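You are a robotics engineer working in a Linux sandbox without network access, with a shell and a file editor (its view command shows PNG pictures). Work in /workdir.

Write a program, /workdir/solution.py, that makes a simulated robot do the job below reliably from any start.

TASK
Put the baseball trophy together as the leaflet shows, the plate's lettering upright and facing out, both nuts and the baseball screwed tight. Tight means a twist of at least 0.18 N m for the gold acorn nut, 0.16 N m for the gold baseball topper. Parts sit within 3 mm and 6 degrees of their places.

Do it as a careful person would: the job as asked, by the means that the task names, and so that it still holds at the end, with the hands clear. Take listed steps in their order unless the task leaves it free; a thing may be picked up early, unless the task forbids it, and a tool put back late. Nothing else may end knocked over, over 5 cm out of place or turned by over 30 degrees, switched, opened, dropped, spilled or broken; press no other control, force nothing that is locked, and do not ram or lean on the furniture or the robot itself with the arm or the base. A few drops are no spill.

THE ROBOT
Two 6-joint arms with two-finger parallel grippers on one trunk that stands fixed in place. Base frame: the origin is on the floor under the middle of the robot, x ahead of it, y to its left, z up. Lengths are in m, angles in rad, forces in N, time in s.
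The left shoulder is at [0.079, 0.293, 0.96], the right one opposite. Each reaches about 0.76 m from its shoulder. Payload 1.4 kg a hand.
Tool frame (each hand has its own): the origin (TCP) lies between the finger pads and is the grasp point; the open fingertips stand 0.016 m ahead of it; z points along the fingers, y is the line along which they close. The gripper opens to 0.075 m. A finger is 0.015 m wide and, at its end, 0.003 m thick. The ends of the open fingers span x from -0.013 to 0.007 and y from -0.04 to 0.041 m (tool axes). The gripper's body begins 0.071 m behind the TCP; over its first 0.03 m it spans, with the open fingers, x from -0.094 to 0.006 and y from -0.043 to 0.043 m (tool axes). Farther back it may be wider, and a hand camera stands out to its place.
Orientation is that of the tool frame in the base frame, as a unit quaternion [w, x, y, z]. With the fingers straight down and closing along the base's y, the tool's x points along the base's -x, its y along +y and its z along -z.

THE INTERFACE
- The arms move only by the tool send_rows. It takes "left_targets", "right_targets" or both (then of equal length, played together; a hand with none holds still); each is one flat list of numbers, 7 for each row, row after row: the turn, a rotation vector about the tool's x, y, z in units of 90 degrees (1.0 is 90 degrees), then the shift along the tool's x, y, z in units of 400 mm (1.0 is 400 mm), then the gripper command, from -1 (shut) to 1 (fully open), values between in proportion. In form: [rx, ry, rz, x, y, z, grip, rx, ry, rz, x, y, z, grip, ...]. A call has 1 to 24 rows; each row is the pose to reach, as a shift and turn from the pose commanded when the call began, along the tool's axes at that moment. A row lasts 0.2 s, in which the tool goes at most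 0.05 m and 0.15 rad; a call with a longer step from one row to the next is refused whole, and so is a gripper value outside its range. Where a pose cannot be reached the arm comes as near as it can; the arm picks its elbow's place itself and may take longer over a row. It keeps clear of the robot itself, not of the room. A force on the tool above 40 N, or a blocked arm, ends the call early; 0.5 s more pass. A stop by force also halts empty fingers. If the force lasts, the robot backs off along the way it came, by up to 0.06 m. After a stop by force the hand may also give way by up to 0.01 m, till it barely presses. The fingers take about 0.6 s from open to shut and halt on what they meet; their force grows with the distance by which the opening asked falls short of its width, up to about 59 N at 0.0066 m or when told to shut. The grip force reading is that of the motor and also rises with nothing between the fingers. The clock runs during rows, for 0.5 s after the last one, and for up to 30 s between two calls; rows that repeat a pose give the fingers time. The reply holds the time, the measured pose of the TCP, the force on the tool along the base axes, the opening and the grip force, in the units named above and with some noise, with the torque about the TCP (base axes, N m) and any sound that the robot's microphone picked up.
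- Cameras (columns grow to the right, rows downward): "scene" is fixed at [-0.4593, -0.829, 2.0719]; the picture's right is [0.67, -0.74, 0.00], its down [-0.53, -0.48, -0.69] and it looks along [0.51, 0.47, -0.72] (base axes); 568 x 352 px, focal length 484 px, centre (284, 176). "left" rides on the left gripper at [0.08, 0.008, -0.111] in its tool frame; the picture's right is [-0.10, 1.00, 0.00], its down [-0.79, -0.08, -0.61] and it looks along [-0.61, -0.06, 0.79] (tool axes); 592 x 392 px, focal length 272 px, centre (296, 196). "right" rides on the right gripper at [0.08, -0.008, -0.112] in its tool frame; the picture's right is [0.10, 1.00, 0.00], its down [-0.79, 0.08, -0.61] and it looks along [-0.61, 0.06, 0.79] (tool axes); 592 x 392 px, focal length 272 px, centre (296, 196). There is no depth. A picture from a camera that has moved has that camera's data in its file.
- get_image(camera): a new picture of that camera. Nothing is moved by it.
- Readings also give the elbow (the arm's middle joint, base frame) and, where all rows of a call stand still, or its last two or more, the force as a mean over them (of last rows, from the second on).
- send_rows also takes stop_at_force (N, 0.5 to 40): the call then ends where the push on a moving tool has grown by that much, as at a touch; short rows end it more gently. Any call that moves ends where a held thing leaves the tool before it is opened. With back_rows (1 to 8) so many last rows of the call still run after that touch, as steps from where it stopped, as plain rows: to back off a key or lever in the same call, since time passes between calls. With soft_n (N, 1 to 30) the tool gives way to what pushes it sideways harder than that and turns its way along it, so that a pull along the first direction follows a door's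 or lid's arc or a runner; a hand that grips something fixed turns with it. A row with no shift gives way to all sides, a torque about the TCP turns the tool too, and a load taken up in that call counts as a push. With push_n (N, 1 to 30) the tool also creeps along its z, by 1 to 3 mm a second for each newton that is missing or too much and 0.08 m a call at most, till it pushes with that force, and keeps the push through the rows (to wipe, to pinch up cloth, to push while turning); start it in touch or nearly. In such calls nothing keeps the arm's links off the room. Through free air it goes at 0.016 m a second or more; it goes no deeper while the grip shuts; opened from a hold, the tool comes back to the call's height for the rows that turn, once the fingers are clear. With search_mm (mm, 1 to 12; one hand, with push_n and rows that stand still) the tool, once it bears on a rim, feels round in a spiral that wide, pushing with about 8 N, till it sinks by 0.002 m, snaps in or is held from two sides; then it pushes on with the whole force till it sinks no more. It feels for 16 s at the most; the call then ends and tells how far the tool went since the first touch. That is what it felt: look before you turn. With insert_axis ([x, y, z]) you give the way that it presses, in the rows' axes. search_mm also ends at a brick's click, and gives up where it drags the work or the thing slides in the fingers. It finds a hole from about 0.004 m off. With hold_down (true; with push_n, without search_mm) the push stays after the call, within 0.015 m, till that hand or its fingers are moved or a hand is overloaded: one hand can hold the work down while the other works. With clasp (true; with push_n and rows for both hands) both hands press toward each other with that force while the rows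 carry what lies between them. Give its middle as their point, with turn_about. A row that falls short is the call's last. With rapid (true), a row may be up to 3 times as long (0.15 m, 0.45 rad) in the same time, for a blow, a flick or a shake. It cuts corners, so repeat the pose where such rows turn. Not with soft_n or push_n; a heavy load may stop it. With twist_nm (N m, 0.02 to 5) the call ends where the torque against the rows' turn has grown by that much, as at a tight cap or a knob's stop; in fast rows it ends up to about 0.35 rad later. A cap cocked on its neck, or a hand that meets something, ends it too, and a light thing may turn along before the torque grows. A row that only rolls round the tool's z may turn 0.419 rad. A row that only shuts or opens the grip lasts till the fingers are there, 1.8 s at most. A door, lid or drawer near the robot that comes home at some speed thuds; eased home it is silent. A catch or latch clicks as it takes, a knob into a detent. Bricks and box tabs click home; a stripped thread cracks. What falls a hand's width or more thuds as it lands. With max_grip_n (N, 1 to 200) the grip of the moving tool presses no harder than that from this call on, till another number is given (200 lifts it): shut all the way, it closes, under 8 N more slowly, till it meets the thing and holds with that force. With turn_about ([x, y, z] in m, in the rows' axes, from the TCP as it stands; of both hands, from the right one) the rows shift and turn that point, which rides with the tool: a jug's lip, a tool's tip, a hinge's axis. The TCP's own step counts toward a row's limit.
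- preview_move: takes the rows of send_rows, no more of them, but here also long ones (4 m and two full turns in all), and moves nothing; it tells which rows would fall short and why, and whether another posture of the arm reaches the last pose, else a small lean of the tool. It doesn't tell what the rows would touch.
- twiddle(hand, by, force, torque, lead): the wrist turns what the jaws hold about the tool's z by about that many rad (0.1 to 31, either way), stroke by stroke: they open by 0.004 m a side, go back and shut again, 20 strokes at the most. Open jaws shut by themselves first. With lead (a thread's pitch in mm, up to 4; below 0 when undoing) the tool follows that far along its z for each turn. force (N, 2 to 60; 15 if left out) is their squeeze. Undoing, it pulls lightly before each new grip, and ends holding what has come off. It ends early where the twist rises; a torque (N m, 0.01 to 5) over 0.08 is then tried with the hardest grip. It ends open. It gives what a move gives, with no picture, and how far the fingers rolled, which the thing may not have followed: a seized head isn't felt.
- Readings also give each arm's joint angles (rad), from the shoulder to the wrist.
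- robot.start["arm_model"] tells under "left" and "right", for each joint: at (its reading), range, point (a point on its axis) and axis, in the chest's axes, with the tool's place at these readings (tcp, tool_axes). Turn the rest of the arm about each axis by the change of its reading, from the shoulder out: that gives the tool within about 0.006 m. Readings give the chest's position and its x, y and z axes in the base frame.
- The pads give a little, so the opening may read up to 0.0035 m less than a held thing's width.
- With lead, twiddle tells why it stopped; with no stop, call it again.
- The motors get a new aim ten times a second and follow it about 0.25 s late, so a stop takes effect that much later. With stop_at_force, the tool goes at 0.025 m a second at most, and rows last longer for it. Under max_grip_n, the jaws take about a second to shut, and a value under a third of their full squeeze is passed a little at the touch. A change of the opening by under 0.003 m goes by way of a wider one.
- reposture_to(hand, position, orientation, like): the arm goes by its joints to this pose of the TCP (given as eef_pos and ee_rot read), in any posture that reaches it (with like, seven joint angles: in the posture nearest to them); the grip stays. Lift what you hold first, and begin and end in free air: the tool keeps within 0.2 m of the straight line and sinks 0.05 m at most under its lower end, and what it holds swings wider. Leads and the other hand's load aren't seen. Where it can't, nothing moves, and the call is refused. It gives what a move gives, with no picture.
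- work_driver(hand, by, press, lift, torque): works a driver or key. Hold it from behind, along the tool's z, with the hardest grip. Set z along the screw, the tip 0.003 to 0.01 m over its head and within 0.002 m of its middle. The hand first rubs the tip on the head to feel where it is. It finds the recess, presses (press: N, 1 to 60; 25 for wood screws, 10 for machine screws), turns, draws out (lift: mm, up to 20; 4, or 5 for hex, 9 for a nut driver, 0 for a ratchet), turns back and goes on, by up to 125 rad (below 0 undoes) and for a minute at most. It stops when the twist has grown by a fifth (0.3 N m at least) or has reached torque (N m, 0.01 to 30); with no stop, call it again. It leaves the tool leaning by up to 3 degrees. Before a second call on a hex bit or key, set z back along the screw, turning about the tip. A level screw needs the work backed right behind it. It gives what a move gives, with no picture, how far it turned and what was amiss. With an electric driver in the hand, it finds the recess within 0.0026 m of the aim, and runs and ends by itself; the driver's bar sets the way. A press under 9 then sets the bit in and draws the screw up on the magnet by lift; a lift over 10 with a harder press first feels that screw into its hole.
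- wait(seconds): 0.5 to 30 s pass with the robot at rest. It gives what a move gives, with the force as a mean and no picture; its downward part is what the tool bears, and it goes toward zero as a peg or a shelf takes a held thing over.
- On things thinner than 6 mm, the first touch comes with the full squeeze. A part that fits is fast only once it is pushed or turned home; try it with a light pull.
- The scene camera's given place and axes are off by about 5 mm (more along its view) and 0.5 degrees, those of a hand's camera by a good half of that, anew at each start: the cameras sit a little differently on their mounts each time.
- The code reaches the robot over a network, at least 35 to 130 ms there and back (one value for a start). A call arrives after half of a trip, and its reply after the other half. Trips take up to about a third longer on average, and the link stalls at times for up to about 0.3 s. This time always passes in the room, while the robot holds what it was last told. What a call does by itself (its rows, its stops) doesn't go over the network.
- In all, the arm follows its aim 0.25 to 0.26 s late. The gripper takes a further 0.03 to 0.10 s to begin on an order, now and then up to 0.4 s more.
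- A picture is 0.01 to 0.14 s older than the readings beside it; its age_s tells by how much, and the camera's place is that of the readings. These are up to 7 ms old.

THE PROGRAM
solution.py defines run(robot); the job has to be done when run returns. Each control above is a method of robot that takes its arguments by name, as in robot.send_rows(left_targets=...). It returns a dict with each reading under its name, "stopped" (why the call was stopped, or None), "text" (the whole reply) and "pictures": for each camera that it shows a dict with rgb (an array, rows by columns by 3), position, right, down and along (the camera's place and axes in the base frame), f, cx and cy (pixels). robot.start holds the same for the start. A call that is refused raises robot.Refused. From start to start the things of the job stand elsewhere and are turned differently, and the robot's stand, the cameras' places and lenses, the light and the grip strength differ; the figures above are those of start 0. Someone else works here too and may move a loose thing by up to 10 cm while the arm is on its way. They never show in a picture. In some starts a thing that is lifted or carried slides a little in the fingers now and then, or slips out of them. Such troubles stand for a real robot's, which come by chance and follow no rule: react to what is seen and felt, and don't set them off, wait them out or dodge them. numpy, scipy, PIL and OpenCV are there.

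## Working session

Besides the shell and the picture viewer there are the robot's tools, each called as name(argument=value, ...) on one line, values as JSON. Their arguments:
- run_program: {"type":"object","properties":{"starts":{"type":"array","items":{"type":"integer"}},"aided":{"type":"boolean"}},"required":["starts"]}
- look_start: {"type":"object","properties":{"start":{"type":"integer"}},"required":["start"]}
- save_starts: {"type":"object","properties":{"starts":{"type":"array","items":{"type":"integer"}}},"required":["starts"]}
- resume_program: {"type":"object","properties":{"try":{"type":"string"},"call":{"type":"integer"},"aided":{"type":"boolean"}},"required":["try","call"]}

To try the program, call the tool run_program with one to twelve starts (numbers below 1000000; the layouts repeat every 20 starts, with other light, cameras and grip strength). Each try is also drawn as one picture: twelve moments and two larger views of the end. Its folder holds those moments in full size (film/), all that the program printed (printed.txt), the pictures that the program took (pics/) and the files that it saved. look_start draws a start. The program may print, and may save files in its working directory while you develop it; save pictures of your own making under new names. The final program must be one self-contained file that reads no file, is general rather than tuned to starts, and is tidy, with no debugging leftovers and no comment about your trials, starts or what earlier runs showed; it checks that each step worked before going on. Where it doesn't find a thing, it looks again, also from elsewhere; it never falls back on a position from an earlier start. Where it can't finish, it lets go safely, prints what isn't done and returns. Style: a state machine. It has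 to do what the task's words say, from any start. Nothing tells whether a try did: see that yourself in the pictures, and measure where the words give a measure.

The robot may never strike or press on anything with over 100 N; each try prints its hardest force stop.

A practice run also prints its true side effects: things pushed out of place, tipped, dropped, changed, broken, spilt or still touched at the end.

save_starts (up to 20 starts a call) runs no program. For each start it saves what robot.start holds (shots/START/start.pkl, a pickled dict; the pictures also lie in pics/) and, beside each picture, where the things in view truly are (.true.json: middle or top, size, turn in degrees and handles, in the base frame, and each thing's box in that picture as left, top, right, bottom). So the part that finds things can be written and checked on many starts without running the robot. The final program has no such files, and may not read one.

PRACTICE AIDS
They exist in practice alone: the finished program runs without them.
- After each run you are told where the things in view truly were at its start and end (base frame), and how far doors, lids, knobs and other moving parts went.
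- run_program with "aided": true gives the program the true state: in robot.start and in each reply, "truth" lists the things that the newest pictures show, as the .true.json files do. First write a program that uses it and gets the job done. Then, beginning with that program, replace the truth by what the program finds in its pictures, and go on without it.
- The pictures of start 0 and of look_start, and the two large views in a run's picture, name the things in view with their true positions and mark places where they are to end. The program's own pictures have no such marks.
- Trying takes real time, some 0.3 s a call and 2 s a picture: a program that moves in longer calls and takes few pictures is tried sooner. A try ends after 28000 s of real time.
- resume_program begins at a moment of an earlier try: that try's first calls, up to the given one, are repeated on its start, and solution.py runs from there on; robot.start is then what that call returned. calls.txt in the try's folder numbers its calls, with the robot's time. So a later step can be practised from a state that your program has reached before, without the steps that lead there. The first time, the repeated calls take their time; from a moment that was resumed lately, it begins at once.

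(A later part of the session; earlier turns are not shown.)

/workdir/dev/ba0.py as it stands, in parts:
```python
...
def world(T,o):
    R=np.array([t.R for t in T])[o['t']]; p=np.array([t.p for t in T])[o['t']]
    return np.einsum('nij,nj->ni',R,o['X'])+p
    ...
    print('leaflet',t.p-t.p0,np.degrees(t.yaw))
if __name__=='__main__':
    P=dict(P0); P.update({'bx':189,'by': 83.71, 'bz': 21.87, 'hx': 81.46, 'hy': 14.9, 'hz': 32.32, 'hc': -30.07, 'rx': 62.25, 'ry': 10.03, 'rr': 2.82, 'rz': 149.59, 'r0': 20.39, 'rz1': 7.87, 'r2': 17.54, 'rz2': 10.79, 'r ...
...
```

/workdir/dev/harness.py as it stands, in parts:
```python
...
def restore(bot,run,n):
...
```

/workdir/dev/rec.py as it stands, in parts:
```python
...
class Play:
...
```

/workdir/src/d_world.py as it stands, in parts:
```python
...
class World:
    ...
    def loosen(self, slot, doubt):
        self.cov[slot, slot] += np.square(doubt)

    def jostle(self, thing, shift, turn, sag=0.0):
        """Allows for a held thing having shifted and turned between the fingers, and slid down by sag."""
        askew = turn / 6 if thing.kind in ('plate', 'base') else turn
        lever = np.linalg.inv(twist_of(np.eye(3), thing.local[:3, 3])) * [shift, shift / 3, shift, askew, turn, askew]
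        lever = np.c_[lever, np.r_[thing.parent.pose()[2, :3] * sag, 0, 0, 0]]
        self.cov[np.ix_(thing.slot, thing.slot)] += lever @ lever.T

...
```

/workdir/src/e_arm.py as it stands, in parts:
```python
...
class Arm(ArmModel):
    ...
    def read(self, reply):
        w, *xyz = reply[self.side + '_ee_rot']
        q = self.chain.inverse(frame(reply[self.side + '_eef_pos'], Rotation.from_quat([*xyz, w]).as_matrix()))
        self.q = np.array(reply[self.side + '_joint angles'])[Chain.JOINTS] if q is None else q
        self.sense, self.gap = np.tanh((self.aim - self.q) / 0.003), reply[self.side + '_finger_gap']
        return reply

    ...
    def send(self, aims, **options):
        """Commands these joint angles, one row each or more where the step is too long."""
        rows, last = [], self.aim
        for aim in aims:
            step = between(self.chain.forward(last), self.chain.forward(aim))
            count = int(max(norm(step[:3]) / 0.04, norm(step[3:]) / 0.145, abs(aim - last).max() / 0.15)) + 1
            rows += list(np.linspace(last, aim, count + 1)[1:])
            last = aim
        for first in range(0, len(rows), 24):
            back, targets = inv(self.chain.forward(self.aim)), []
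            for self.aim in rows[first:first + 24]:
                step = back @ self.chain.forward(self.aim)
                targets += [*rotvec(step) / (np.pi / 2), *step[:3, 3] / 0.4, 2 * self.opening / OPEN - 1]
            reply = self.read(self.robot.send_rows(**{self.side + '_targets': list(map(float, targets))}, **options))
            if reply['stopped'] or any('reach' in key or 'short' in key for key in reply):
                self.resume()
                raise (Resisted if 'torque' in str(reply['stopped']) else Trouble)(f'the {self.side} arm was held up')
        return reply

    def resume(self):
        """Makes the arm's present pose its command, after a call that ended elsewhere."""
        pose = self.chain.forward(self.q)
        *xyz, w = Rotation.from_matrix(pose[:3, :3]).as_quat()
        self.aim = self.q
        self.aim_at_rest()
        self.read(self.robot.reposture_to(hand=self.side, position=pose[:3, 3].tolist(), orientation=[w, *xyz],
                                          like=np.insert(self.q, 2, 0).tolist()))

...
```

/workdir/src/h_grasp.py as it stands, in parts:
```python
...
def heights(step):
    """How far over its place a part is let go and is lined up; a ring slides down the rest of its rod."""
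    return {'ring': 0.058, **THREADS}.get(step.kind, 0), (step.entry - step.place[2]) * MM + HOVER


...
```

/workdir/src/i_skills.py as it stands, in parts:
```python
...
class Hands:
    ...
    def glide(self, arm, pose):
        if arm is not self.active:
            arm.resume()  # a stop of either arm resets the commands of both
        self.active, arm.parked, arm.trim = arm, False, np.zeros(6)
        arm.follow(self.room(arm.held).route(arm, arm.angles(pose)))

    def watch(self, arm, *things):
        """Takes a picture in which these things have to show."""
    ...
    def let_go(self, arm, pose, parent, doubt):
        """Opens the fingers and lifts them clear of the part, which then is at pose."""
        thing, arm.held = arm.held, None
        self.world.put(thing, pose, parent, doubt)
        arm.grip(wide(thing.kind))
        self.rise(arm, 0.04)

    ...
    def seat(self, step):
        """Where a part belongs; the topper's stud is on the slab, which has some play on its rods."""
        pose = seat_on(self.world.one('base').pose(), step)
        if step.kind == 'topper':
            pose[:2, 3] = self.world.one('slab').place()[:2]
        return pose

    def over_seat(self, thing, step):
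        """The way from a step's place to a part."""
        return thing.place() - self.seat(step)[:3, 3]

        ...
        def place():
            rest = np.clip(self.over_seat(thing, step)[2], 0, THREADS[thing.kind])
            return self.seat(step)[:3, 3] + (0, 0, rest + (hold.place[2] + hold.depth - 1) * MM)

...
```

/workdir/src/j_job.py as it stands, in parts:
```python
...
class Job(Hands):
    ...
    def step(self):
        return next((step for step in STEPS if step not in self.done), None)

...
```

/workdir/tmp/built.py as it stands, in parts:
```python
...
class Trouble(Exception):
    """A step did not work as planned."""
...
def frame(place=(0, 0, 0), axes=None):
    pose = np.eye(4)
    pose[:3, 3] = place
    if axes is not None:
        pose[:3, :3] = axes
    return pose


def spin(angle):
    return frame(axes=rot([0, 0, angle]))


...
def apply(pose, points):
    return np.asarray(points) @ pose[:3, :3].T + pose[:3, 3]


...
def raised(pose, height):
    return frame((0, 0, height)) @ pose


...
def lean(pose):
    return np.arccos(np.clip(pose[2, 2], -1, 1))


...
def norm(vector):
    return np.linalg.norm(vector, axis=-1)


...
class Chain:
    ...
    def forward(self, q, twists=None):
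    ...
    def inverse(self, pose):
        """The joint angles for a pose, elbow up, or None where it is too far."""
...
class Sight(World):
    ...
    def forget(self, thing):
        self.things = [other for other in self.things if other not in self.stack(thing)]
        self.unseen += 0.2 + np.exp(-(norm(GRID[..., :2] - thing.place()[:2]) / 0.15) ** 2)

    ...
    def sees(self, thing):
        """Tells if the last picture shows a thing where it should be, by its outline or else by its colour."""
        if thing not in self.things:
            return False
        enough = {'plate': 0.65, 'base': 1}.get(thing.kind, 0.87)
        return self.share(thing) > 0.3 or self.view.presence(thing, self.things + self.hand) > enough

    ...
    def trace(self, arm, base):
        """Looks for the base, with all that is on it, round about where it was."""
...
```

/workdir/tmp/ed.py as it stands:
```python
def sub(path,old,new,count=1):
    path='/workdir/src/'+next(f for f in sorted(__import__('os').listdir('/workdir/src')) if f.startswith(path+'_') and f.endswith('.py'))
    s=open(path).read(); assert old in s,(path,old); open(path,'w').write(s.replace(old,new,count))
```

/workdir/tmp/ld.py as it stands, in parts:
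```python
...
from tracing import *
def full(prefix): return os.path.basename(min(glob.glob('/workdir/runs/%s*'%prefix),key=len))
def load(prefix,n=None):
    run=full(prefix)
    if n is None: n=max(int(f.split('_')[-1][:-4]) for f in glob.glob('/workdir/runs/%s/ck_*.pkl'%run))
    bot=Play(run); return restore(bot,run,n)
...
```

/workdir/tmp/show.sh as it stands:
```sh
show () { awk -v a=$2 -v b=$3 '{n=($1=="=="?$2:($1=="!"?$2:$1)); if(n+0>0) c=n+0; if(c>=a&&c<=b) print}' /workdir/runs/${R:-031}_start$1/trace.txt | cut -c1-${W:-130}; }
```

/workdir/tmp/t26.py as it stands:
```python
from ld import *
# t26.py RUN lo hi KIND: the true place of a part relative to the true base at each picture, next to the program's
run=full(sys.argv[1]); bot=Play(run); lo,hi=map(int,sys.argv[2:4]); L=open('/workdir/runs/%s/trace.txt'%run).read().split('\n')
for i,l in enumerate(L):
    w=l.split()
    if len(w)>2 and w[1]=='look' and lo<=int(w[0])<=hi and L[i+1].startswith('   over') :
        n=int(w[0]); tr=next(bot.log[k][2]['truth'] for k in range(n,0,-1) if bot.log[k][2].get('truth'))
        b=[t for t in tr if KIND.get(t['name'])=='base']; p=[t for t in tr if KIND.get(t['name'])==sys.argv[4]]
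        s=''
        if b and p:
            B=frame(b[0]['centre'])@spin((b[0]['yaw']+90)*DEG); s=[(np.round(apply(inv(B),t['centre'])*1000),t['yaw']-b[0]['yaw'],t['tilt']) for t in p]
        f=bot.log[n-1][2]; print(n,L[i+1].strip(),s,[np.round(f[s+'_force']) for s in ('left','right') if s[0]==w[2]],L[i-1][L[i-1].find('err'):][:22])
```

```bash
cd /workdir/tmp; source show.sh; W=140 R=034 show 25 66 135;  python t26.py 034_start25 66 135 plate
```

```text
66 follow r err [-3.4 -3.3 -4. ] [-0.6  0.7 -0.1] trim [0 0 0 0 0 0] F [-2. -1.  1.]
67 look r ba0.88 co0.76 to0.55 pl1.00 ri1.00 nu0.92 | held [20.8  0.1 29.9] [  2.1   2.9 -93.8]
70 settle r err [-0.3 -0.8 -0.4] [ 0.1  0.2 -0.2] trim [ -1   0 -11   6  -2  -2] F [ 0. -1.  1.]
71 look r ba0.87 co0.78 to0.83 pl0.96 ri1.00 nu0.93 | held [20.8  0.  30. ] [  3.2   3.2 -93.8]
74 settle r err [-0.2  0.7  1.4] [ 0.1 -0.3 -0. ] trim [-4 -2 -5  3 -5 -2] F [ 0. -1.  1.]
75 look r ba0.88 co0.77 to0.79 pl1.00 ri1.00 nu0.93 | held [20.9 -0.  30.1] [  3.5   2.9 -93.7]
78 settle r err [-0.2 -0.2 -0.8] [-0.  -0.   0.2] trim [-4 -8 -2  2 -2  0] F [ 2. -0.  1.]
79 look r ba0.90 co0.75 to0.77 pl1.00 ri1.00 nu0.93 | held [20.8 -0.  30. ] [  3.2   3.  -93.4]
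82 settle r err [-1.2 -1.2 -0.4] [-0.1  0.  -0. ] trim [ 1 -6 -3  2  0  2] F [ 1. -1.  1.]
   over plate [-0.9  2.8 16.1] lean 3.9
83 follow r err [-0.2 -0.2  8.7] [-0.1  0.2 -0.8] trim [ 1 -6 -3  2  0  2] F [-1. -3. 10.]
84 follow r err [2.3 4.  8.4] [ 1.3 -0.6  0.5] trim [ 1 -6 -3  2  0  2] F [-0.  0.  1.]
85 look r ba0.90 co0.73 to0.81 pl0.90 ri0.96 nu0.93 | held [20.3 -0.  29.1] [  4.6   3.7 -93. ]
   over plate [ 0.4 -2.4  9.8] lean 5.2
86 follow r err [-0.5  1.5  0.7] [-0.1 -0.4  0. ] trim [ 1 -6 -3  2  0  2] F [-0. -1. -2.]
87 look r ba0.88 co0.80 to0.77 pl1.00 ri1.00 nu0.96 | held [20.8 -0.  29.8] [  3.5   2.6 -93.6]
88 settle r err [-0.3  0.3 -0. ] [ 0.   0.2 -0.1] trim [ 1 -6 -3  2  0  2] F [ 0. -0.  1.]
89 look r ba0.86 co0.78 to0.82 pl0.96 ri1.00 nu0.89 | held [20.7 -0.  29.7] [  3.    3.3 -93.7]
92 settle r err [-0.2 -1.1  0.3] [ 0.  0. -0.] trim [-4 -1 -9  4 -3 -2] F [1. 0. 2.]
93 look r ba0.88 co0.78 to0.82 pl1.00 ri1.00 nu0.93 | held [20.7 -0.1 29.8] [  3.1   3.2 -93.7]
96 settle r err [1.1 1.5 1.9] [-0.  -0.3 -0.2] trim [-3 -3 -4  2 -3 -2] F [ 0. -2.  2.]
97 look r ba0.87 co0.78 to0.76 pl1.00 ri1.00 nu0.89 | held [20.8 -0.1 29.9] [  3.4   2.8 -93.8]
100 settle r err [-1.   2.2 -0.4] [-0.2  0.1  0.1] trim [-4 -4 -7  3 -2 -1] F [ 1. -1.  2.]
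   over plate [-0.8  6.1 16. ] lean 3.8
101 follow r err [-1.7  1.4  8. ] [-0.2  0.3 -0.3] trim [-4 -4 -7  3 -2 -1] F [-2. -1. 13.]
102 follow r err [ 1.3 10.2 12.8] [ 3.   0.7 -0.3] trim [-4 -4 -7  3 -2 -1] F [0. 1. 9.]
103 look r ba0.91 co0.79 to0.80 pl0.92 ri1.00 nu0.97 | held [19.9 -0.  28.8] [  4.9   6.2 -93.6]
   over plate [-2.2  5.8 14.9] lean 7.0
104 follow r err [0.1 0.2 0.3] [ 0.1 -0.  -0.2] trim [-4 -4 -7  3 -2 -1] F [-1. -1. -2.]
105 look r ba0.90 co0.77 to0.82 pl1.00 ri1.00 nu0.93 | held [20.5 -0.  30.3] [  3.7   3.4 -93.9]
108 settle r err [ 2.2 -0.1  0.3] [0.  0.  0.1] trim [-2 -6 -3  3 -2  1] F [-0. -0.  1.]
109 look r ba0.89 co0.78 to0.72 pl1.00 ri1.00 nu0.96 | held [20.4 -0.  30.2] [  3.1   3.2 -93.4]
110 settle r err [ 0.1  0.5 -0.4] [ 0.  -0.1 -0.1] trim [-2 -6 -3  3 -2  1] F [ 1. -0.  0.]
111 look r ba0.89 co0.81 to0.79 pl1.00 ri1.00 nu0.93 | held [20.3 -0.  30.2] [  3.2   3.2 -93.7]
112 settle r err [ 0.3 -0.1  0.9] [-0.  -0.2  0. ] trim [-2 -6 -3  3 -2  1] F [ 0. -0.  2.]
113 look r ba0.89 co0.83 to0.72 pl1.00 ri1.00 nu0.89 | held [20.4 -0.  30.3] [  3.3   3.1 -93.4]
116 settle r err [-0.6 -1.   0.8] [0.2 0.  0.1] trim [ 1 -3 -7  3  0  3] F [ 0. -1.  1.]
   over plate [-0.4  2.5 17.2] lean 4.2
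117 follow r err [-0.5  0.9  8.2] [-0.5  0.3 -0.9] trim [ 1 -3 -7  3  0  3] F [ 1. -2. 11.]
118 follow r err [ 0.9 10.2 12.9] [2.4 0.4 0. ] trim [ 1 -3 -7  3  0  3] F [0. 1. 6.]
119 look r ba0.91 co0.76 to0.80 pl0.96 nu0.90 | held [20.2 -0.  30. ] [  4.6   5.5 -93.3]
   over plate [-1.9  4.3 12.6] lean 6.4
120 follow r err [-0.7 -0.   1. ] [ 0.3 -0.  -0. ] trim [ 1 -3 -7  3  0  3] F [-1. -1. -2.]
121 look r ba0.90 co0.79 to0.77 pl1.00 ri1.00 nu0.93 | held [20.5  0.  29.9] [  2.9   2.9 -93.4]
124 settle r err [-1.  -0.4  0.7] [ 0.2 -0.1  0. ] trim [ -2   1 -10   5  -3  -2] F [ 0. -0.  3.]
125 look r ba0.87 co0.82 to0.86 pl1.00 ri1.00 nu0.93 | held [20.5  0.  30.2] [  3.4   3.4 -93.4]
127 settle r err [-0.4  0.5 -0.5] [-0.1 -0.2  0.2] trim [-2 -4 -5  4 -3 -2] F [-2. -1.  1.]
128 look r ba0.90 co0.78 to0.83 pl1.00 ri1.00 nu0.89 | held [20.4 -0.  30.2] [  3.2   3.  -93.3]
131 settle r err [-1.2 -0.2  0.2] [-0.1  0.   0. ] trim [-2 -5 -2 -1 -3  2] F [ 0. -1.  1.]
132 look r ba0.89 co0.85 to0.77 pl1.00 ri1.00 nu0.96 | held [20.5  0.  30.1] [  2.7   3.  -93.3]
133 settle r err [-0.6  0.1  0.7] [0.  0.1 0.1] trim [-2 -5 -2 -1 -3  2] F [ 1. -1.  1.]
   over plate [ 0.1  4.8 17.1] lean 4.0
134 follow r err [-1.  -0.5  8.4] [-0.1  0.2 -0.4] trim [-2 -5 -2 -1 -3  2] F [-2. -3. 11.]
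135 follow r err [ 0.7  9.5 13.1] [ 2.8  0.3 -0.2] trim [-2 -5 -2 -1 -3  2] F [-0.  2.  6.]
85 over plate [ 0.4 -2.4  9.8] lean 5.2 [(array([-30.,  -2., -23.]), 0.0, 5)] [array([-0.,  0.,  1.])] err [2.3 4.  8.4] [ 1.
103 over plate [-2.2  5.8 14.9] lean 7.0 [(array([-32.,   5., -18.]), -1.0, 6)] [array([0., 1., 9.])] err [ 1.3 10.2 12.8] [
119 over plate [-1.9  4.3 12.6] lean 6.4 [(array([-31.,   3., -19.]), -1.0, 4)] [array([0., 1., 6.])] err [ 0.9 10.2 12.9] [
```

```bash
cd /workdir/tmp; cat > t34.py <<'F'
from ld import *
# t34.py RUN: each press of the plate: hover estimate, error after the sink, true place of the lower corner
import re
run=full(sys.argv[1]); bot=Play(run); L=open('/workdir/runs/%s/trace.txt'%run).read().split('\n')
vec=lambda l,k=1:np.array(l.split('[')[k].split(']')[0].split(),float)
for i,l in enumerate(L):
    if l.startswith('   over plate') and ' follow ' in L[i+1] and ' follow ' in L[i+2] and ' look ' in L[i+3]:
        n=int(L[i+3].split()[0]); tr=bot.log[n][2]['truth']
        b=[t for t in tr if KIND.get(t['name'])=='base']; p=[t for t in tr if KIND.get(t['name'])=='plate']
        if b and p:
            B=frame(b[0]['centre'])@spin((b[0]['yaw']+90)*DEG); t=apply(inv(B),p[0]['centre'])*1000+(30.3,0,30)
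            print(n,'hover',vec(l),'err',vec(L[i+1]),'-> moved %.1f'%(vec(l)[2]-2.4-vec(L[i+1])[2]),'true',np.round(t,1),'tilt',p[0]['tilt'],'yaw',p[0]['yaw']-b[0]['yaw'],'corner %.1f'%(t[2]-35*np.sin(p[0]['tilt']*DEG)))
F
python t34.py 034_start25; for s in 22 12 24 34; do echo $s; python t34.py 034_start$s; done
```

```text
85 hover [-0.9  2.8 16.1] err [-0.2 -0.2  8.7] -> moved 5.0 true [ 0.3 -1.6  7. ] tilt 5 yaw 0.0 corner 3.9
103 hover [-0.8  6.1 16. ] err [-1.7  1.4  8. ] -> moved 5.6 true [-2.   5.3 12. ] tilt 6 yaw -1.0 corner 8.3
119 hover [-0.4  2.5 17.2] err [-0.5  0.9  8.2] -> moved 6.6 true [-0.9  3.4 11. ] tilt 4 yaw -1.0 corner 8.6
136 hover [ 0.1  4.8 17.1] err [-1.  -0.5  8.4] -> moved 6.3 true [-1.   4.4 11. ] tilt 4 yaw -1.0 corner 8.6
152 hover [-3.7  2.2 14.4] err [-2.9 -0.9  6. ] -> moved 6.0 true [-4.9  2.2 11. ] tilt 4 yaw -1.0 corner 8.6
168 hover [ 1.2  3.7 15.5] err [1.7 1.5 5.3] -> moved 7.8 true [1.1 3.5 7. ] tilt 4 yaw 0.0 corner 4.6
180 hover [-0.8  5.7 17.1] err [ 0.4 -0.1  8.7] -> moved 6.0 true [1.1 2.5 7. ] tilt 3 yaw 0.0 corner 5.2
194 hover [-0.9  3.2 15.9] err [-1.   0.3  8. ] -> moved 5.5 true [-1.9  3.3 11. ] tilt 4 yaw -1.0 corner 8.6
212 hover [ 1.6  4.6 17.3] err [0.6 2.5 8.6] -> moved 6.3 true [0.9 6.5 7. ] tilt 4 yaw 0.0 corner 4.6
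230 hover [-0.7  6.4 17.2] err [-0.5  0.2  8.8] -> moved 6.0 true [-2.   5.3 10. ] tilt 3 yaw -1.0 corner 8.2
257 hover [ 0.2  4.7 15.4] err [2.8 2.9 7.4] -> moved 5.6 true [0.9 6.5 7. ] tilt 3 yaw 0.0 corner 5.2
274 hover [-0.5  5.9 16.2] err [-1.5  2.2  8.4] -> moved 5.4 true [1.1 3.5 8. ] tilt 2 yaw 0.0 corner 6.8
287 hover [-0.3  3.2 15.7] err [ 0.  -0.1  8.5] -> moved 4.8 true [0.9 6.5 7. ] tilt 3 yaw 0.0 corner 5.2
302 hover [ 1.3  5.  17.5] err [-0.6  0.5  9.5] -> moved 5.6 true [1.  5.5 8. ] tilt 2 yaw -1.0 corner 6.8
318 hover [-0.2  3.4 15.9] err [0.7 0.5 8.6] -> moved 4.9 true [-0.   5.4 10. ] tilt 3 yaw -1.0 corner 8.2
334 hover [ 1.5  2.8 17.1] err [1.7 1.8 8.9] -> moved 5.8 true [1.  5.5 7. ] tilt 4 yaw 0.0 corner 4.6
352 hover [-0.9  5.5 16.4] err [-0.5 -0.3  8.3] -> moved 5.7 true [-1.1  6.4 11. ] tilt 4 yaw -1.0 corner 8.6
367 hover [-0.6  2.9 17.5] err [0.6 0.4 9.4] -> moved 5.7 true [ 1.3 -0.5  6. ] tilt 1 yaw -1.0 corner 5.4
382 hover [ 1.7  4.5 16.9] err [1.5 2.1 9.3] -> moved 5.2 true [1.9 6.5 7. ] tilt 4 yaw 0.0 corner 4.6
398 hover [-0.6  4.6 17.3] err [0.1 1.5 9.6] -> moved 5.3 true [-2.1  7.3 11. ] tilt 3 yaw -1.0 corner 9.2
421 hover [ 0.7 -4.6 15.8] err [1.6 0.3 4.4] -> moved 9.0 true [1.1 3.5 5. ] tilt 9 yaw -2.0 corner -0.5
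436 hover [-0.2 -4.4 15.9] err [1.7 0.2 4.3] -> moved 9.2 true [1.1 3.5 5. ] tilt 9 yaw -2.0 corner -0.5
451 hover [-0.7 -4.7 16.7] err [ 1.6 -1.1  5.6] -> moved 8.7 true [1.1 3.5 4. ] tilt 8 yaw -2.0 corner -0.9
467 hover [ 0.6 -3.1 16.3] err [0.7 0.  4.7] -> moved 9.2 true [1.1 3.5 5. ] tilt 8 yaw -2.0 corner 0.1
479 hover [-1.1 -4.1 16.4] err [1.4 0.3 4.9] -> moved 9.1 true [1.1 3.5 4. ] tilt 8 yaw -2.0 corner -0.9
495 hover [ 1.  -5.1 17.3] err [-0.1  0.4  6. ] -> moved 8.9 true [1.1 3.5 4. ] tilt 8 yaw -2.0 corner -0.9
513 hover [-0.9 -2.2 16.8] err [ 1.6 -1.5  5.1] -> moved 9.3 true [1.1 3.5 4. ] tilt 8 yaw -2.0 corner -0.9
528 hover [-0.9 -5.  16.1] err [0.9 0.7 5. ] -> moved 8.7 true [1.1 3.5 4. ] tilt 7 yaw -2.0 corner -0.3
543 hover [ 1.  -4.2 16.3] err [-0.8 -1.   5.2] -> moved 8.7 true [1.1 3.5 4. ] tilt 7 yaw -2.0 corner -0.3
560 hover [-1.4 -3.3 16.6] err [ 2.3 -1.5  5.3] -> moved 8.9 true [1.1 3.5 4. ] tilt 7 yaw -2.0 corner -0.3
575 hover [-0.  -4.6 15.5] err [ 1.2 -1.1  4.8] -> moved 8.3 true [1.1 3.5 4. ] tilt 8 yaw -2.0 corner -0.9
595 hover [-0.9 -4.8 14.9] err [ 0.3 -0.1  4.3] -> moved 8.2 true [1.1 3.5 4. ] tilt 8 yaw -2.0 corner -0.9
608 hover [-0.5 -5.1 16.7] err [ 0.7 -0.5  5.7] -> moved 8.6 true [1.1 2.5 4. ] tilt 7 yaw -2.0 corner -0.3
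626 hover [ 0.6 -2.6 16.7] err [ 6.   8.8 12.1] -> moved 2.2 true [11. 24. -0.] tilt 4 yaw -2.0 corner -2.4
649 hover [ 0.2 -3.9 17. ] err [ 0.5 -0.6  4. ] -> moved 10.6 true [1.2 1.5 3. ] tilt 6 yaw -1.0 corner -0.7
656 hover [-0.8 -3.7 16.8] err [ 0.4 -0.2  4. ] -> moved 10.4 true [1.1 2.5 3. ] tilt 6 yaw -1.0 corner -0.7
673 hover [-0.5 -4.  16.3] err [ 1.5 -0.8  3.1] -> moved 10.8 true [1.2 1.5 3. ] tilt 6 yaw -1.0 corner -0.7
690 hover [-1.5 -3.9 16. ] err [ 1.  -2.5  2.5] -> moved 11.1 true [1.2 1.5 3. ] tilt 6 yaw -2.0 corner -0.7
706 hover [-1.6 -3.5 17.3] err [ 6.   9.  10.6] -> moved 4.3 true [ 9.9 26.   9. ] tilt 1 yaw -2.0 corner 8.4
726 hover [-0.3 -4.6 15.4] err [ 0.6 -0.2  0.3] -> moved 12.7 true [1.2 1.5 2. ] tilt 5 yaw -2.0 corner -1.1
743 hover [-0.7 -3.6 16.5] err [ 0.3 -0.8  7.2] -> moved 6.9 true [1.2 1.5 2. ] tilt 4 yaw -2.0 corner -0.4
22
85 hover [ 0.7 -3.6 16.4] err [1.7 1.6 0.8] -> moved 13.2 true [-0.   2.4  3. ] tilt 5 yaw -1.0 corner -0.1
12
92 hover [ 0.5  3.6 16.4] err [ 0.2 -0.1  3.2] -> moved 10.8 true [ 1.4 -2.   3. ] tilt 5 yaw 1.0 corner -0.1
24
104 hover [ 0.6 -3.6 16. ] err [ 0.1 -0.4  2.1] -> moved 11.5 true [0.1 1.9 3. ] tilt 6 yaw 0.0 corner -0.7
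34
78 hover [-0.3  3.6 15.8] err [ 0.2 -0.9  7. ] -> moved 6.4 true [-0.7 -1.6  4. ] tilt 5 yaw 0.0 corner 0.9
```

```bash
cd /workdir/tmp; source show.sh; W=150 R=034 show 25 604 650; python - <<'F'
from ld import *
bot=Play('034_start25')
for n in list(range(604,650))+list(range(700,712)):
    nm,a,r=bot.log[n]
    if nm=='get_image':
        print(n,[(t['name'][:8],t['centre'],t['yaw'],t['tilt']) for t in r['truth'] if KIND.get(t['name']) in('base','plate')])
F
```

```text
605 settle r err [-0.4 -0.4  0.3] [-0.1 -0.1  0.2] trim [-1  0 -7  5 -4 -4] F [-1.  0.  1.]
   over plate [-0.5 -5.1 16.7] lean 4.2
606 follow r err [ 0.7 -0.5  5.7] [0.2 0.  0.2] trim [-1  0 -7  5 -4 -4] F [-1. -2.  7.]
607 follow r err [  0.3 -10.9   9.4] [-1.3  0.7 -0.5] trim [-1  0 -7  5 -4 -4] F [ -5. -13.  16.]
608 look r ba0.88 co0.80 to0.72 pl0.87 ri0.95 nu0.96 | held [24.8  0.2 21.7] [ -4.9  -3.3 -93.2]
   over plate [-0.4 -4.3  9.2] lean 5.3
609 follow r err [ 0.9 -1.5 -0.7] [-0.5  0.2  0. ] trim [-1  0 -7  5 -4 -4] F [ 2.  2. -2.]
610 look r ba0.85 co0.80 to0.72 pl0.88 ri1.00 nu0.89 | held [24.9  0.4 21.6] [ -4.1  -3.1 -92.4]
613 settle r err [1.1 0.7 0.6] [-0.   0.1 -0.2] trim [ 1 -2  1  1  1 -1] F [-1. -0.  3.]
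614 look r ba0.86 co0.80 to0.72 pl0.96 ri1.00 nu0.96 | held [25.   0.5 21.6] [ -3.7  -2.8 -92.9]
617 settle r err [-0.8 -1.7 -0.7] [-0.4  0.2 -0.2] trim [ 1  1  0  2  1 -1] F [0. 0. 2.]
618 look r ba0.84 co0.81 to0.74 pl1.00 ri1.00 nu0.96 | held [25.1  0.5 21.6] [ -4.3  -3.3 -92.9]
621 settle r err [-0.7  0.9  0.8] [-0.2  0.1  0. ] trim [ 1  2 -2  1 -2 -1] F [-0.  0.  3.]
622 look r ba0.84 co0.78 to0.74 pl1.00 ri1.00 nu1.00 | held [25.2  0.5 21.8] [ -4.1  -3.1 -92.8]
623 settle r err [0.2 0.6 0.3] [ 0.2 -0.1 -0.2] trim [ 1  2 -2  1 -2 -1] F [0. 0. 4.]
   over plate [ 0.6 -2.6 16.7] lean 3.9
624 follow r err [ 6.   8.8 12.1] [ 2.9 -1.1  0.3] trim [ 1  2 -2  1 -2 -1] F [-1. -1.  8.]
625 follow r err [10.3  7.3  5.9] [ 1.5 -2.1 -0.1] trim [ 1  2 -2  1 -2 -1] F [-2. -2.  4.]
626 look r ba0.76 co0.76 to0.83 pl1.00 nu0.63 | held [24.9  0.7 22.2] [ -1.   -3.2 -92.9]
   over plate [10.7 17.5  4.8] lean 3.0
627 follow r err [-0.5 -0.5 -0.3] [-0.4 -0.4  0.1] trim [ 1  2 -2  1 -2 -1] F [ 1. -1. -3.]
628 look r ba0.86 co0.82 to0.80 pl0.93 | held [25.1  0.7 22.1] [ -4.1  -3.6 -92.6]
Trouble: the base has moved
== 628 recover
629 follow r err [-1.7 -0.7 -0.7] [ 0.  -0.1  0.1] trim [0 0 0 0 0 0] F [-0. -1. -2.]
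== 629 search
630 look r ba0.92 co0.88 to0.68 pl1.00 | held [25.   0.7 22.9] [ -3.8  -3.6 -92.5]
== 630 choose
== 630 mount
631 follow r err [-1.3 -1.8 -1. ] [-0.2  0.5 -0. ] trim [0 0 0 0 0 0] F [-1.  1.  1.]
632 look r ba0.83 co0.81 to0.75 pl1.00 ri1.00 nu0.85 | held [25.   0.7 22.9] [ -4.2  -2.9 -92.8]
635 settle r err [-0.7 -0.8 -0.8] [-0.2  0.1 -0.1] trim [ 0 -2 -6  2 -3 -2] F [-0.  1.  1.]
636 look r ba0.86 co0.76 to0.74 pl1.00 ri1.00 nu0.96 | held [25.   0.6 23.1] [ -3.8  -3.1 -92.9]
638 settle r err [0.  0.5 1.2] [ 0.1 -0.  -0. ] trim [-1 -3 -2 -1 -4 -2] F [0. 1. 1.]
639 look r ba0.88 co0.80 to0.74 pl1.00 ri1.00 nu1.00 | held [25.   0.6 23.3] [ -3.6  -2.9 -92.9]
642 settle r err [ 0.2 -0.  -0.1] [ 0.  -0.1  0.3] trim [-3  3 -8  1 -7 -7] F [-1.  1.  2.]
643 look r ba0.88 co0.79 to0.79 pl1.00 ri1.00 nu0.92 | held [25.   0.6 23.5] [ -3.5  -3.  -92.5]
646 settle r err [0.4 0.1 0.5] [-0. -0.  0.] trim [-2  0 -8  7 -5 -5] F [-0.  0.  2.]
   over plate [ 0.2 -3.9 17. ] lean 4.1
647 follow r err [ 0.5 -0.6  4. ] [-0.  -0.2  0.1] trim [-2  0 -8  7 -5 -5] F [-0. -1.  6.]
648 follow r err [  0.2 -10.9   7.4] [-1.2  0.4 -0.5] trim [-2  0 -8  7 -5 -5] F [ -4. -11.  14.]
649 look r ba0.87 co0.77 to0.77 pl0.86 ri1.00 nu0.96 | held [24.8  0.3 23. ] [ -4.9  -3.5 -93. ]
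   over plate [-0.4 -3.8  7.7] lean 5.3
650 follow r err [ 1.7 -1.1  2.1] [-0.  -0.1  0.1] trim [-2  0 -8  7 -5 -5] F [ 2.  2. -1.]
608 [('lettered', [0.305, -0.091, 0.77], -95.0, 7), ('marble t', [0.334, -0.095, 0.796], -93.0, 0)]
610 [('lettered', [0.304, -0.091, 0.777], -94.0, 6), ('marble t', [0.334, -0.095, 0.796], -93.0, 0)]
614 [('lettered', [0.305, -0.089, 0.778], -95.0, 6), ('marble t', [0.334, -0.095, 0.796], -93.0, 0)]
618 [('lettered', [0.303, -0.091, 0.776], -95.0, 6), ('marble t', [0.334, -0.095, 0.796], -93.0, 0)]
622 [('lettered', [0.304, -0.089, 0.778], -95.0, 6), ('marble t', [0.334, -0.095, 0.796], -93.0, 0)]
626 [('lettered', [0.316, -0.07, 0.766], -95.0, 4), ('marble t', [0.334, -0.095, 0.796], -93.0, 0)]
628 [('lettered', [0.313, -0.07, 0.777], -95.0, 5), ('marble t', [0.334, -0.095, 0.796], -93.0, 0)]
630 [('lettered', [0.31, -0.07, 0.818], -94.0, 6), ('marble t', [0.334, -0.095, 0.796], -93.0, 0)]
632 [('lettered', [0.303, -0.093, 0.783], -95.0, 5), ('marble t', [0.334, -0.095, 0.796], -93.0, 0)]
636 [('lettered', [0.303, -0.092, 0.778], -95.0, 5), ('marble t', [0.334, -0.095, 0.796], -93.0, 0)]
639 [('lettered', [0.304, -0.091, 0.78], -95.0, 5), ('marble t', [0.334, -0.095, 0.796], -93.0, 0)]
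643 [('lettered', [0.304, -0.091, 0.779], -94.0, 5), ('marble t', [0.334, -0.095, 0.796], -93.0, 0)]
649 [('lettered', [0.305, -0.092, 0.769], -94.0, 6), ('marble t', [0.334, -0.095, 0.796], -93.0, 0)]
700 [('lettered', [0.303, -0.09, 0.779], -95.0, 4), ('marble t', [0.334, -0.095, 0.796], -93.0, 0)]
706 [('lettered', [0.315, -0.068, 0.775], -95.0, 1), ('marble t', [0.334, -0.095, 0.796], -93.0, 0)]
708 [('lettered', [0.313, -0.067, 0.78], -95.0, 3), ('marble t', [0.334, -0.095, 0.796], -93.0, 0)]
710 [('lettered', [0.31, -0.068, 0.821], -95.0, 3), ('marble t', [0.334, -0.095, 0.796], -93.0, 0)]
```

```bash
cd /workdir/tmp; cat > t31.py <<'F'
from ld import *
# passive replay of the plate's fetch and mount: estimate against truth at each picture
def passive(run,ck,hi,each):
    bot=Play(run); job=restore(bot,run,ck); bot.n0=0; arm=job.plan.arm; C=arm.chain.forward(arm.aim); thing=job.thing
    for k in range(ck+1,hi):
        n,a,r=bot.log[k]
        if n=='get_image':
            if a['camera']!=arm.side: continue
            bot.k=k-1
            job.watch(arm); each(k,job,r)
        elif n=='reposture_to' and a['hand']==arm.side:
            w,*xyz=a['orientation']; C=frame(a['position'],Rotation.from_quat([*xyz,w]).as_matrix()); arm.aim=arm.chain.inverse(C); arm.read(r)
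        elif arm.side+'_targets' in a:
            t=np.array(a[arm.side+'_targets'][-7:]); C=C@frame(t[3:6]*0.4,rot(t[:3]*np.pi/2)); arm.aim=arm.chain.inverse(C); arm.read(r)
            if t[6]==-1 and not arm.held:
                pose, tool = thing.pose(), arm.pose()
                off = apply(inv(tool) @ pose, np.array(HOLDS[thing.kind].place) * MM)[1]
                job.world.put(thing, frame(-off * tool[:3, 1]) @ pose, arm, np.zeros(6))
                job.world.jostle(thing, 0.5 * MM, 0.4 * DEG); arm.held = thing
if __name__=='__main__':
  for run in sorted(sum((glob.glob('/workdir/runs/%s*'%p) for p in sys.argv[1:]),[])):
    run=os.path.basename(run); H=[l.split() for l in open('/workdir/runs/%s/trace.txt'%run) if l.startswith('== ')]
    i=next(i for i,h in enumerate(H) if h[2]=='mount'); out=[]; loc=[]
    def each(k,job,r):
        tr=r.get('truth',[]); b=[t for t in tr if KIND.get(t['name'])=='base']; p=[t for t in tr if KIND.get(t['name'])=='plate']
        if job.plan.arm.held: loc.append(job.thing.local[[0,2],3]*1000)
        if b and p and k>int(H[i][1]):
            B=frame(b[0]['centre'])@spin((b[0]['yaw']+90)*DEG); true=apply(inv(B),p[0]['centre'])*1000+(30.3,0,30)
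            est=(apply(job.thing.pose(),(0,0,.02))-job.seat(STEPS[0])[:3,3]-(0,0,.02))*1000@B[:3,:3]
            each.cam=np.sign(((job.plan.arm.pose()@job.plan.arm.mount)[:3,3]-job.thing.place())@B[:3,1])
            out.append(np.r_[est-true,job.world.shares.get(job.thing,np.nan)])
    passive(run,int(H[i-1][1]),min(int(H[i+1][1]),int(H[i][1])+120),each); out=np.array(out)
    print(run,'%2d'%len(out),'cam %+d'%each.cam,'first',np.round(out[1:4].mean(0),1),'last',np.round(out[-3:].mean(0),1),'local',np.round(loc[0],1),np.round(loc[2],1),np.round(loc[-1],1))
F
python t31.py 031 034
```

```text
031_start11 20 cam +1 first [ 0.1  0.4 -0.1  1. ] last [-0.2 -0.  -0.6  1. ] local [24.3 28.4] [23.6 27.5] [23.5 27.7]
031_start12 10 cam +1 first [ 0.2 -1.1 -2.1  1. ] last [-0.1 -1.5 -2.8  nan] local [17.  33.5] [18.6 36.6] [19.2 40. ]
031_start13 18 cam -1 first [ 0.2 -2.5  2.1  1. ] last [ 0.3 -3.7  2.8  1. ] local [14.2 31.6] [13.7 30.6] [14.  30.7]
031_start20  5 cam +1 first [ 0.3 -0.8 -1.2  1. ] last [ 0.2 -0.5 -1.2  nan] local [18.5 32. ] [18.6 32.1] [18.6 32. ]
031_start21 20 cam +1 first [-0.5 -0.3 -0.8  1. ] last [-0.5 -1.  -1.6  1. ] local [34.8 26.3] [34.  26.2] [33.4 29.4]
031_start22 34 cam -1 first [ 0.3 -0.1  0.1  1. ] last [0.1 0.  0.4 1. ] local [25.3 30.5] [25.2 30.7] [25.3 34. ]
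031_start24  8 cam +1 first [ 0.2 -2.3 -2.5  1. ] last [ 0.3 -2.4 -2.   1. ] local [18.3 35.7] [18.8 36.1] [18.9 35.7]
031_start25 38 cam -1 first [-0.2 -1.7  1.4  1. ] last [-0.5 -1.7  1.5  0.9] local [17.  35.4] [16.3 34.2] [15.7 34.6]
031_start26  3 cam +1 first [0.6 0.4 0.7 1. ] last [0.6 0.4 0.7 1. ] local [16.9 32.6] [16.4 31.8] [16.4 31.8]
031_start30 13 cam +1 first [-0.   0.5  0.4  1. ] last [-0.2  0.4  0.6  1. ] local [16.  32.5] [16.3 33. ] [16.1 33.2]
031_start34 30 cam -1 first [ 0.1 -0.7 -0.   1. ] last [-0.5 -0.8  1.   1. ] local [15.3 35.6] [14.6 34.5] [12.9 33.4]
031_start7 15 cam +1 first [-0.6 -0.3 -0.4  1. ] last [-0.3 -0.1 -0.4  1. ] local [16.1 33.1] [16.3 33.5] [16.3 33.6]
034_start12  5 cam +1 first [-0.6  0.7 -0.8  1. ] last [-0.6  0.5 -0.4  1. ] local [13.6 30.4] [16.5 35.6] [15.8 34. ]
034_start13  5 cam -1 first [-0.5 -1.7  2.   1. ] last [-0.3 -1.6  2.1  1. ] local [18.2 29.9] [17.6 29.1] [16.7 28.3]
034_start22  5 cam -1 first [-0.1 -1.3 -0.   nan] last [ 0.  -1.1 -0.3  nan] local [14.  31.8] [14.1 32.1] [14.4 32.6]
034_start24  5 cam +1 first [-0.4 -1.3 -1.3  1. ] last [-0.5 -1.3 -1.2  1. ] local [22.6 31.6] [22.8 31.7] [22.8 31.7]
034_start25 35 cam -1 first [-0.4 -1.3  1.2  1. ] last [-0.7 -1.8  2.   1. ] local [21.5 31.2] [20.8 30. ] [20.9 29.1]
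034_start34  5 cam -1 first [ 0.2 -0.1 -0.3  1. ] last [ 0.3 -0.5 -0.4  nan] local [20.3 31. ] [20.6 31.4] [20.8 31.7]
```

```bash
cd /workdir/tmp; cp ../src/d_world.py /tmp/d_keep.py; cat > e4.py <<'F'
from ed import sub
sub('d','''        # Neighbouring points err alike''','''        # The plate is so thin that its width in the picture tells nothing of its distance.
        thin = np.array([thing.kind == 'plate' for thing in things])[edges['thing']]
        if thin.any():
            jacobian[thin] -= jacobian[thin].mean(0)
            miss[thin] -= miss[thin].mean()
        # Neighbouring points err alike''')
F
python e4.py; python t31.py 031 034
```

```text
031_start11 20 cam +1 first [ 0.   0.4 -0.1  1. ] last [-0.2 -0.1 -0.7  1. ] local [24.3 28.4] [23.6 27.6] [23.5 27.8]
031_start12 10 cam +1 first [ 0.3 -1.1 -2.1  1. ] last [-0.1 -1.4 -2.7  nan] local [16.9 33.5] [18.6 36.6] [19.2 39.8]
031_start13 18 cam -1 first [ 0.3 -2.5  2.1  1. ] last [ 0.3 -3.5  2.5  1. ] local [14.7 32.3] [13.6 30.7] [14.1 31.4]
031_start20  5 cam +1 first [ 0.2 -0.7 -1.1  1. ] last [ 0.2 -0.4 -1.   nan] local [18.7 32. ] [18.6 32.1] [18.6 31.8]
031_start21 20 cam +1 first [-0.5 -0.2 -0.8  1. ] last [-0.5 -0.8 -2.   1. ] local [34.9 26.2] [34.1 26.1] [33.7 29.6]
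031_start22 34 cam -1 first [0.3 0.1 0.1 1. ] last [ 0.1 -0.2  0.6  1. ] local [25.1 30.3] [25.2 30.7] [25.4 33.7]
031_start24  8 cam +1 first [ 0.2 -2.4 -2.6  1. ] last [ 0.4 -2.6 -2.2  1. ] local [18.3 35.6] [18.8 36.2] [18.8 36.1]
031_start25 38 cam -1 first [ 0.1 -1.3  1.   1. ] last [-0.3 -1.7  1.2  1. ] local [16.7 35.4] [16.3 34.7] [15.9 34.9]
031_start26  3 cam +1 first [0.6 0.4 0.4 1. ] last [0.6 0.4 0.6 1. ] local [17.  32.5] [16.4 31.8] [16.6 32.3]
031_start30 13 cam +1 first [-0.1  0.6  0.4  1. ] last [-0.3  0.6  0.8  1. ] local [16.2 32.6] [16.4 33.1] [16.  32.2]
031_start34 30 cam -1 first [ 0.1 -0.6 -0.   1. ] last [-0.5 -0.7  0.4  1. ] local [15.1 35.5] [14.5 34.5] [13.7 35.1]
031_start7 15 cam +1 first [-0.6 -0.2 -0.3  1. ] last [-0.3 -0.2 -0.5  1. ] local [16.2 33.1] [16.3 33.4] [16.3 33.8]
034_start12  5 cam +1 first [-0.7  0.7 -0.8  1. ] last [-0.6  0.5 -1.4  nan] local [13.7 30.4] [16.5 35.6] [17.1 36.8]
034_start13  5 cam -1 first [-0.5 -1.7  2.   1. ] last [-0.3 -1.7  2.   1. ] local [18.2 29.5] [17.7 29.1] [17.  28.5]
034_start22  5 cam -1 first [-0.2 -1.3  0.   nan] last [-0.1 -1.1 -0.2  nan] local [14.1 31.9] [14.2 32. ] [14.4 32.4]
034_start24  5 cam +1 first [-0.4 -1.4 -1.3  1. ] last [-0.5 -1.3 -1.2  1. ] local [22.4 31.6] [22.7 31.7] [22.9 31.8]
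034_start25 35 cam -1 first [-0.4 -1.1  1.   1. ] last [-0.6 -1.7  1.4  1. ] local [21.5 31.2] [20.8 30.1] [20.9 29.2]
034_start34  5 cam -1 first [ 0.3 -0.3 -0.2  1. ] last [ 0.4 -0.6 -0.4  1. ] local [20.7 31.1] [20.7 31.1] [21.  31.7]
```

```bash
cd /workdir/tmp; cp /tmp/d_keep.py ../src/d_world.py; cat > t35.py <<'F'
from ld import *
# the true seated places relative to the true base, over many base poses
out={}
for run in sorted(glob.glob('/workdir/runs/03[014]_*')):
    try: log=pickle.load(open(run+'/log.pkl','rb'))
    except Exception: continue
    seen=set()
    for n,a,r in log:
        tr=r.get('truth') or []
        b=[t for t in tr if KIND.get(t['name'])=='base']
        for t in tr:
            k=KIND.get(t['name'])
            if b and k in('plate','slab') and t['tilt']<=1 and round(t['centre'][2],3)=={'plate':.766,'slab':.858}[k]:
                key=(k,tuple(b[0]['centre']))
                if key in seen: continue
                seen.add(key); B=frame(b[0]['centre'])@spin((b[0]['yaw']+90)*DEG); out.setdefault(k,[]).append(apply(inv(B),t['centre'])*1000)
for k,v in out.items(): v=np.array(v); print(k,len(v),v.mean(0).round(2),v.std(0).round(2),v.min(0).round(1),v.max(0).round(1))
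print([ (t['name'],t.get('size')) for t in log[0][2]['truth'] if KIND.get(t['name']) in('base','plate','block')])
F
python t35.py
```

```text
plate 182 [-30.2   -0.04 -30.  ] [0.51 0.67 0.  ] [-31.3  -1.6 -30. ] [-29.    1.4 -30. ]
slab 179 [ 9.63  0.08 62.  ] [0.61 0.74 0.  ] [ 8.1 -1.6 62. ] [11.2  1.7 62. ]
[('lettered plate', [0.07, 0.003, 0.04]), ('slotted block', [0.09, 0.044, 0.013]), ('marble trophy base', [0.19, 0.085, 0.151])]
```

```bash
cd /workdir/tmp; cat > t36.py <<'F'
from ld import *
# the picture after the plate's release, with a wider prior
for run in sorted(sum((glob.glob('/workdir/runs/%s*'%p) for p in sys.argv[1:]),[])):
    run=os.path.basename(run); H=[l.split() for l in open('/workdir/runs/%s/trace.txt'%run) if l.startswith('== ')]
    ck=int(next(h for h in H if h[2]=='confirm')[1]); out=[]; bot=Play(run)
    for extra in ([0,0,0,0,0,0],[1,1,3,5,5,0],[2,2,4,8,8,0]):
        job=restore(bot,run,ck); bot.n0=0; bot.k=ck; T=job.mounted[STEPS[0]]
        job.world.loosen(T.slot,np.array(extra)*([MM]*3+[DEG]*3)); job.watch(job.active)
        sd=np.sqrt(np.diag(job.world.cov)[T.slot])/([MM]*3+[DEG]*3)
        out.append('%s lean %.1f sh %.2f sd z %.1f p %.1f'%(np.round(job.over_seat(T,STEPS[0])*1000,1),lean(T.pose())/DEG,job.world.shares.get(T,np.nan),sd[2],sd[4]))
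    print(run[2:],' | '.join(out))
F
python t36.py 034 031
```

```text
1_start11 [0.2 0.  0.2] lean 0.3 sh 1.00 sd z 0.7 p 1.0 | [0.3 0.2 0.4] lean 0.5 sh 1.00 sd z 1.1 p 1.4 | [0.3 0.5 0.6] lean 0.6 sh 1.00 sd z 1.4 p 1.5
1_start12 [ 0.4  0.5 -0.5] lean 0.4 sh 0.97 sd z 0.8 p 1.0 | [ 0.6  0.3 -0.8] lean 1.1 sh 0.97 sd z 1.1 p 1.3 | [ 0.7  0.6 -0.6] lean 1.1 sh 0.97 sd z 1.5 p 1.5
1_start13 [ 0.1 -0.1  0.1] lean 0.8 sh 0.86 sd z 1.2 p 1.4 | [ 0.2 -0.3 -0.3] lean 1.3 sh 0.94 sd z 1.3 p 3.3 | [ 0.2 -0.6 -0.4] lean 1.3 sh 0.89 sd z 1.7 p 3.7
1_start20 [0.4 0.1 0. ] lean 0.4 sh 0.98 sd z 0.7 p 1.0 | [0.5 0.2 0.1] lean 0.5 sh 0.98 sd z 1.1 p 1.3 | [0.6 0.5 0.2] lean 0.5 sh 0.98 sd z 1.4 p 1.4
1_start21 [ 0.1 -0.  -0.1] lean 0.6 sh 1.00 sd z 0.7 p 0.9 | [ 0.1 -0.  -0.1] lean 0.9 sh 1.00 sd z 1.1 p 1.2 | [ 0.1 -0.  -0.1] lean 1.0 sh 1.00 sd z 1.4 p 1.3
1_start22 [ 0.1 -0.   0.2] lean 0.9 sh 0.94 sd z 1.2 p 1.4 | [ 0.2 -0.2  0.1] lean 1.5 sh 0.91 sd z 1.2 p 2.7 | [ 0.7 -0.3  1.3] lean 5.5 sh 0.95 sd z 1.5 p 1.2
1_start24 [ 0.3  0.3 -0.1] lean 0.5 sh 0.97 sd z 0.7 p 1.4 | [ 0.4  0.4 -0.2] lean 1.2 sh 0.97 sd z 1.1 p 3.1 | [ 0.5  0.8 -0. ] lean 1.4 sh 0.97 sd z 1.5 p 3.5
1_start25 [-0.1 -0.1  0.2] lean 0.5 sh 0.83 sd z 1.2 p 1.5 | [-0.1 -0.3 -0.2] lean 0.6 sh 0.88 sd z 1.3 p 3.3 | [ 0.  -0.7 -0. ] lean 0.9 sh 0.82 sd z 1.7 p 4.9
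1_start26 [-0.1  0.3 -0.1] lean 0.4 sh 1.00 sd z 0.7 p 1.1 | [ 0.   0.3 -0.2] lean 0.8 sh 1.00 sd z 1.1 p 1.5 | [ 0.1  0.6 -0.1] lean 0.8 sh 1.00 sd z 1.4 p 1.6
1_start30 [0.  0.1 0. ] lean 0.3 sh 0.96 sd z 1.1 p 1.3 | [ 0.1  0.2 -0.1] lean 0.4 sh 0.96 sd z 1.1 p 1.8 | [0.1 0.3 0.6] lean 0.6 sh 0.94 sd z 3.4 p 3.6
1_start34 [ 0.1 -0.2 -0.1] lean 0.6 sh 0.97 sd z 1.1 p 1.3 | [ 0.1 -0.2 -0.1] lean 0.9 sh 0.97 sd z 1.1 p 1.6 | [ 0.1 -0.4 -0.1] lean 0.9 sh 0.97 sd z 1.5 p 1.7
1_start7 [0.4 0.2 0.1] lean 0.5 sh 0.98 sd z 0.7 p 1.1 | [0.5 0.2 0. ] lean 0.9 sh 0.96 sd z 1.1 p 1.5 | [0.5 0.5 0.2] lean 0.9 sh 0.96 sd z 1.5 p 1.6
4_start12 [ 0.5  0.1 -0.1] lean 0.1 sh 0.97 sd z 0.8 p 1.4 | [ 0.5  0.1 -0. ] lean 0.2 sh 0.97 sd z 1.1 p 2.2 | [0.5 0.4 0.2] lean 0.4 sh 0.97 sd z 1.5 p 2.3
4_start13 [-0.2 -0.3 -0.2] lean 0.7 sh 0.74 sd z 1.1 p 1.3 | [-0.1 -0.1 -0.2] lean 2.4 sh 0.71 sd z 2.9 p 3.0 | [-0.1 -0.1  0.2] lean 3.0 sh 0.71 sd z 3.8 p 3.8
4_start22 [ 0.3 -0.3  0. ] lean 0.5 sh 0.96 sd z 0.8 p 1.1 | [ 0.4 -0.3 -0. ] lean 0.9 sh 0.94 sd z 1.1 p 1.6 | [ 0.4 -0.8  0.1] lean 0.9 sh 1.00 sd z 1.5 p 1.7
4_start24 [ 0.2  0.1 -0.1] lean 0.3 sh 0.88 sd z 1.1 p 1.4 | [ 0.2  0.1 -0.1] lean 0.8 sh 0.88 sd z 2.7 p 3.3 | [0.2 0.2 0. ] lean 1.1 sh 0.88 sd z 3.4 p 4.1
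4_start25 [ 0.2 -0.6  0.3] lean 0.3 sh 0.92 sd z 0.7 p 1.3 | [ 0.2 -1.3  0.3] lean 2.0 sh 0.92 sd z 1.1 p 2.9 | [ 0.1 -2.6  0.6] lean 2.9 sh 0.92 sd z 1.4 p 3.2
4_start34 [ 0.2 -0.4 -0.4] lean 0.3 sh 0.97 sd z 0.7 p 1.1 | [ 0.3 -0.4 -0.6] lean 0.9 sh 0.98 sd z 2.7 p 2.7 | [ 0.3 -0.7 -0.5] lean 0.9 sh 0.97 sd z 1.4 p 1.7
```

```bash
cd /workdir/tmp; for f in h_grasp i_skills j_job; do cp ../bak/src_4/$f.py ../src/$f.py; done; cat > e5.py <<'F'
from ed import sub
sub('i','''    def glide(self, arm, pose):
''','''    def glide(self, arm, pose):
        if arm is not self.active:
            arm.resume()  # a stop of either arm resets the commands of both
''')
sub('i','''            raise Trouble(f'the fingers missed the {thing.kind}')
        pose, tool''','''            raise Trouble(f'the fingers missed the {thing.kind}')
        if thing.kind == 'plate':
            # Held, it shows only edge-on, so where it is between the fingers is seen by what it stands in.
            self.world.loosen(thing.parent.slot, PUT_DOWN * [1, 1, 0, 0, 0, 0.5])
            self.watch(arm)
        pose, tool''')
sub('i','''        for attempt in range(4):
            self.watch(arm, base, thing)
            over = frame((*offset, heights(step)[1])) @ self.seat(step, turn)''','''        for attempt in range(6):
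            self.watch(arm, base, thing)
            over = self.seat(step, turn) @ frame((*offset, heights(step)[1]))''')
sub('i','''        thing, entry = arm.held, heights(step)[1] - HOVER
''','''        thing, entry = arm.held, heights(step)[1] - HOVER
        scale = np.array((1.3 if step.kind == 'plate' else 0.6, 0.6)) * MM
''')
sub('i','offset = 0.0006 * np.sqrt','offset = scale * np.sqrt')
sub('i','''            if off[2] < entry - 0.004 and norm(off[:2]) < 0.004 and lean(thing.pose()) < 4 * DEG:''',
'''            if off[2] < entry - 0.004 and norm(off[:2]) < 0.005 and lean(thing.pose()) < 4 * DEG:''')
sub('j','''        self.let_go(self.plan.arm, raised(self.seat(step, turn), THREADS.get(step.kind, 0)), base, SEATED * 3)''',
'''        doubt = SEATED * (8 if step.kind == 'plate' else 3)
        self.let_go(self.plan.arm, raised(self.seat(step, turn), THREADS.get(step.kind, 0)), base, doubt)''')
sub('j','''        off = self.over_seat(thing, step)
        return self.world.sees(thing) and''','''        off = self.over_seat(thing, step)
        if step.kind == 'plate' and (self.world.doubt(thing)[2] > 0.8 * MM or lean(thing.pose()) > 4 * DEG):
            return False  # its height can be told only from a view of its face
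        return self.world.sees(thing) and''')
sub('d','''    def jostle(self''','''    def doubt(self, member):
        return np.sqrt(self.cov[member.slot, member.slot])

    def jostle(self''')
sub('j','''            self.world.forget(self.mounted.pop(step))
''','''            thing = self.mounted.pop(step)
            if step.kind != 'plate':
                self.world.forget(thing)
''')
F
python e5.py
```

```text
(no output)
```

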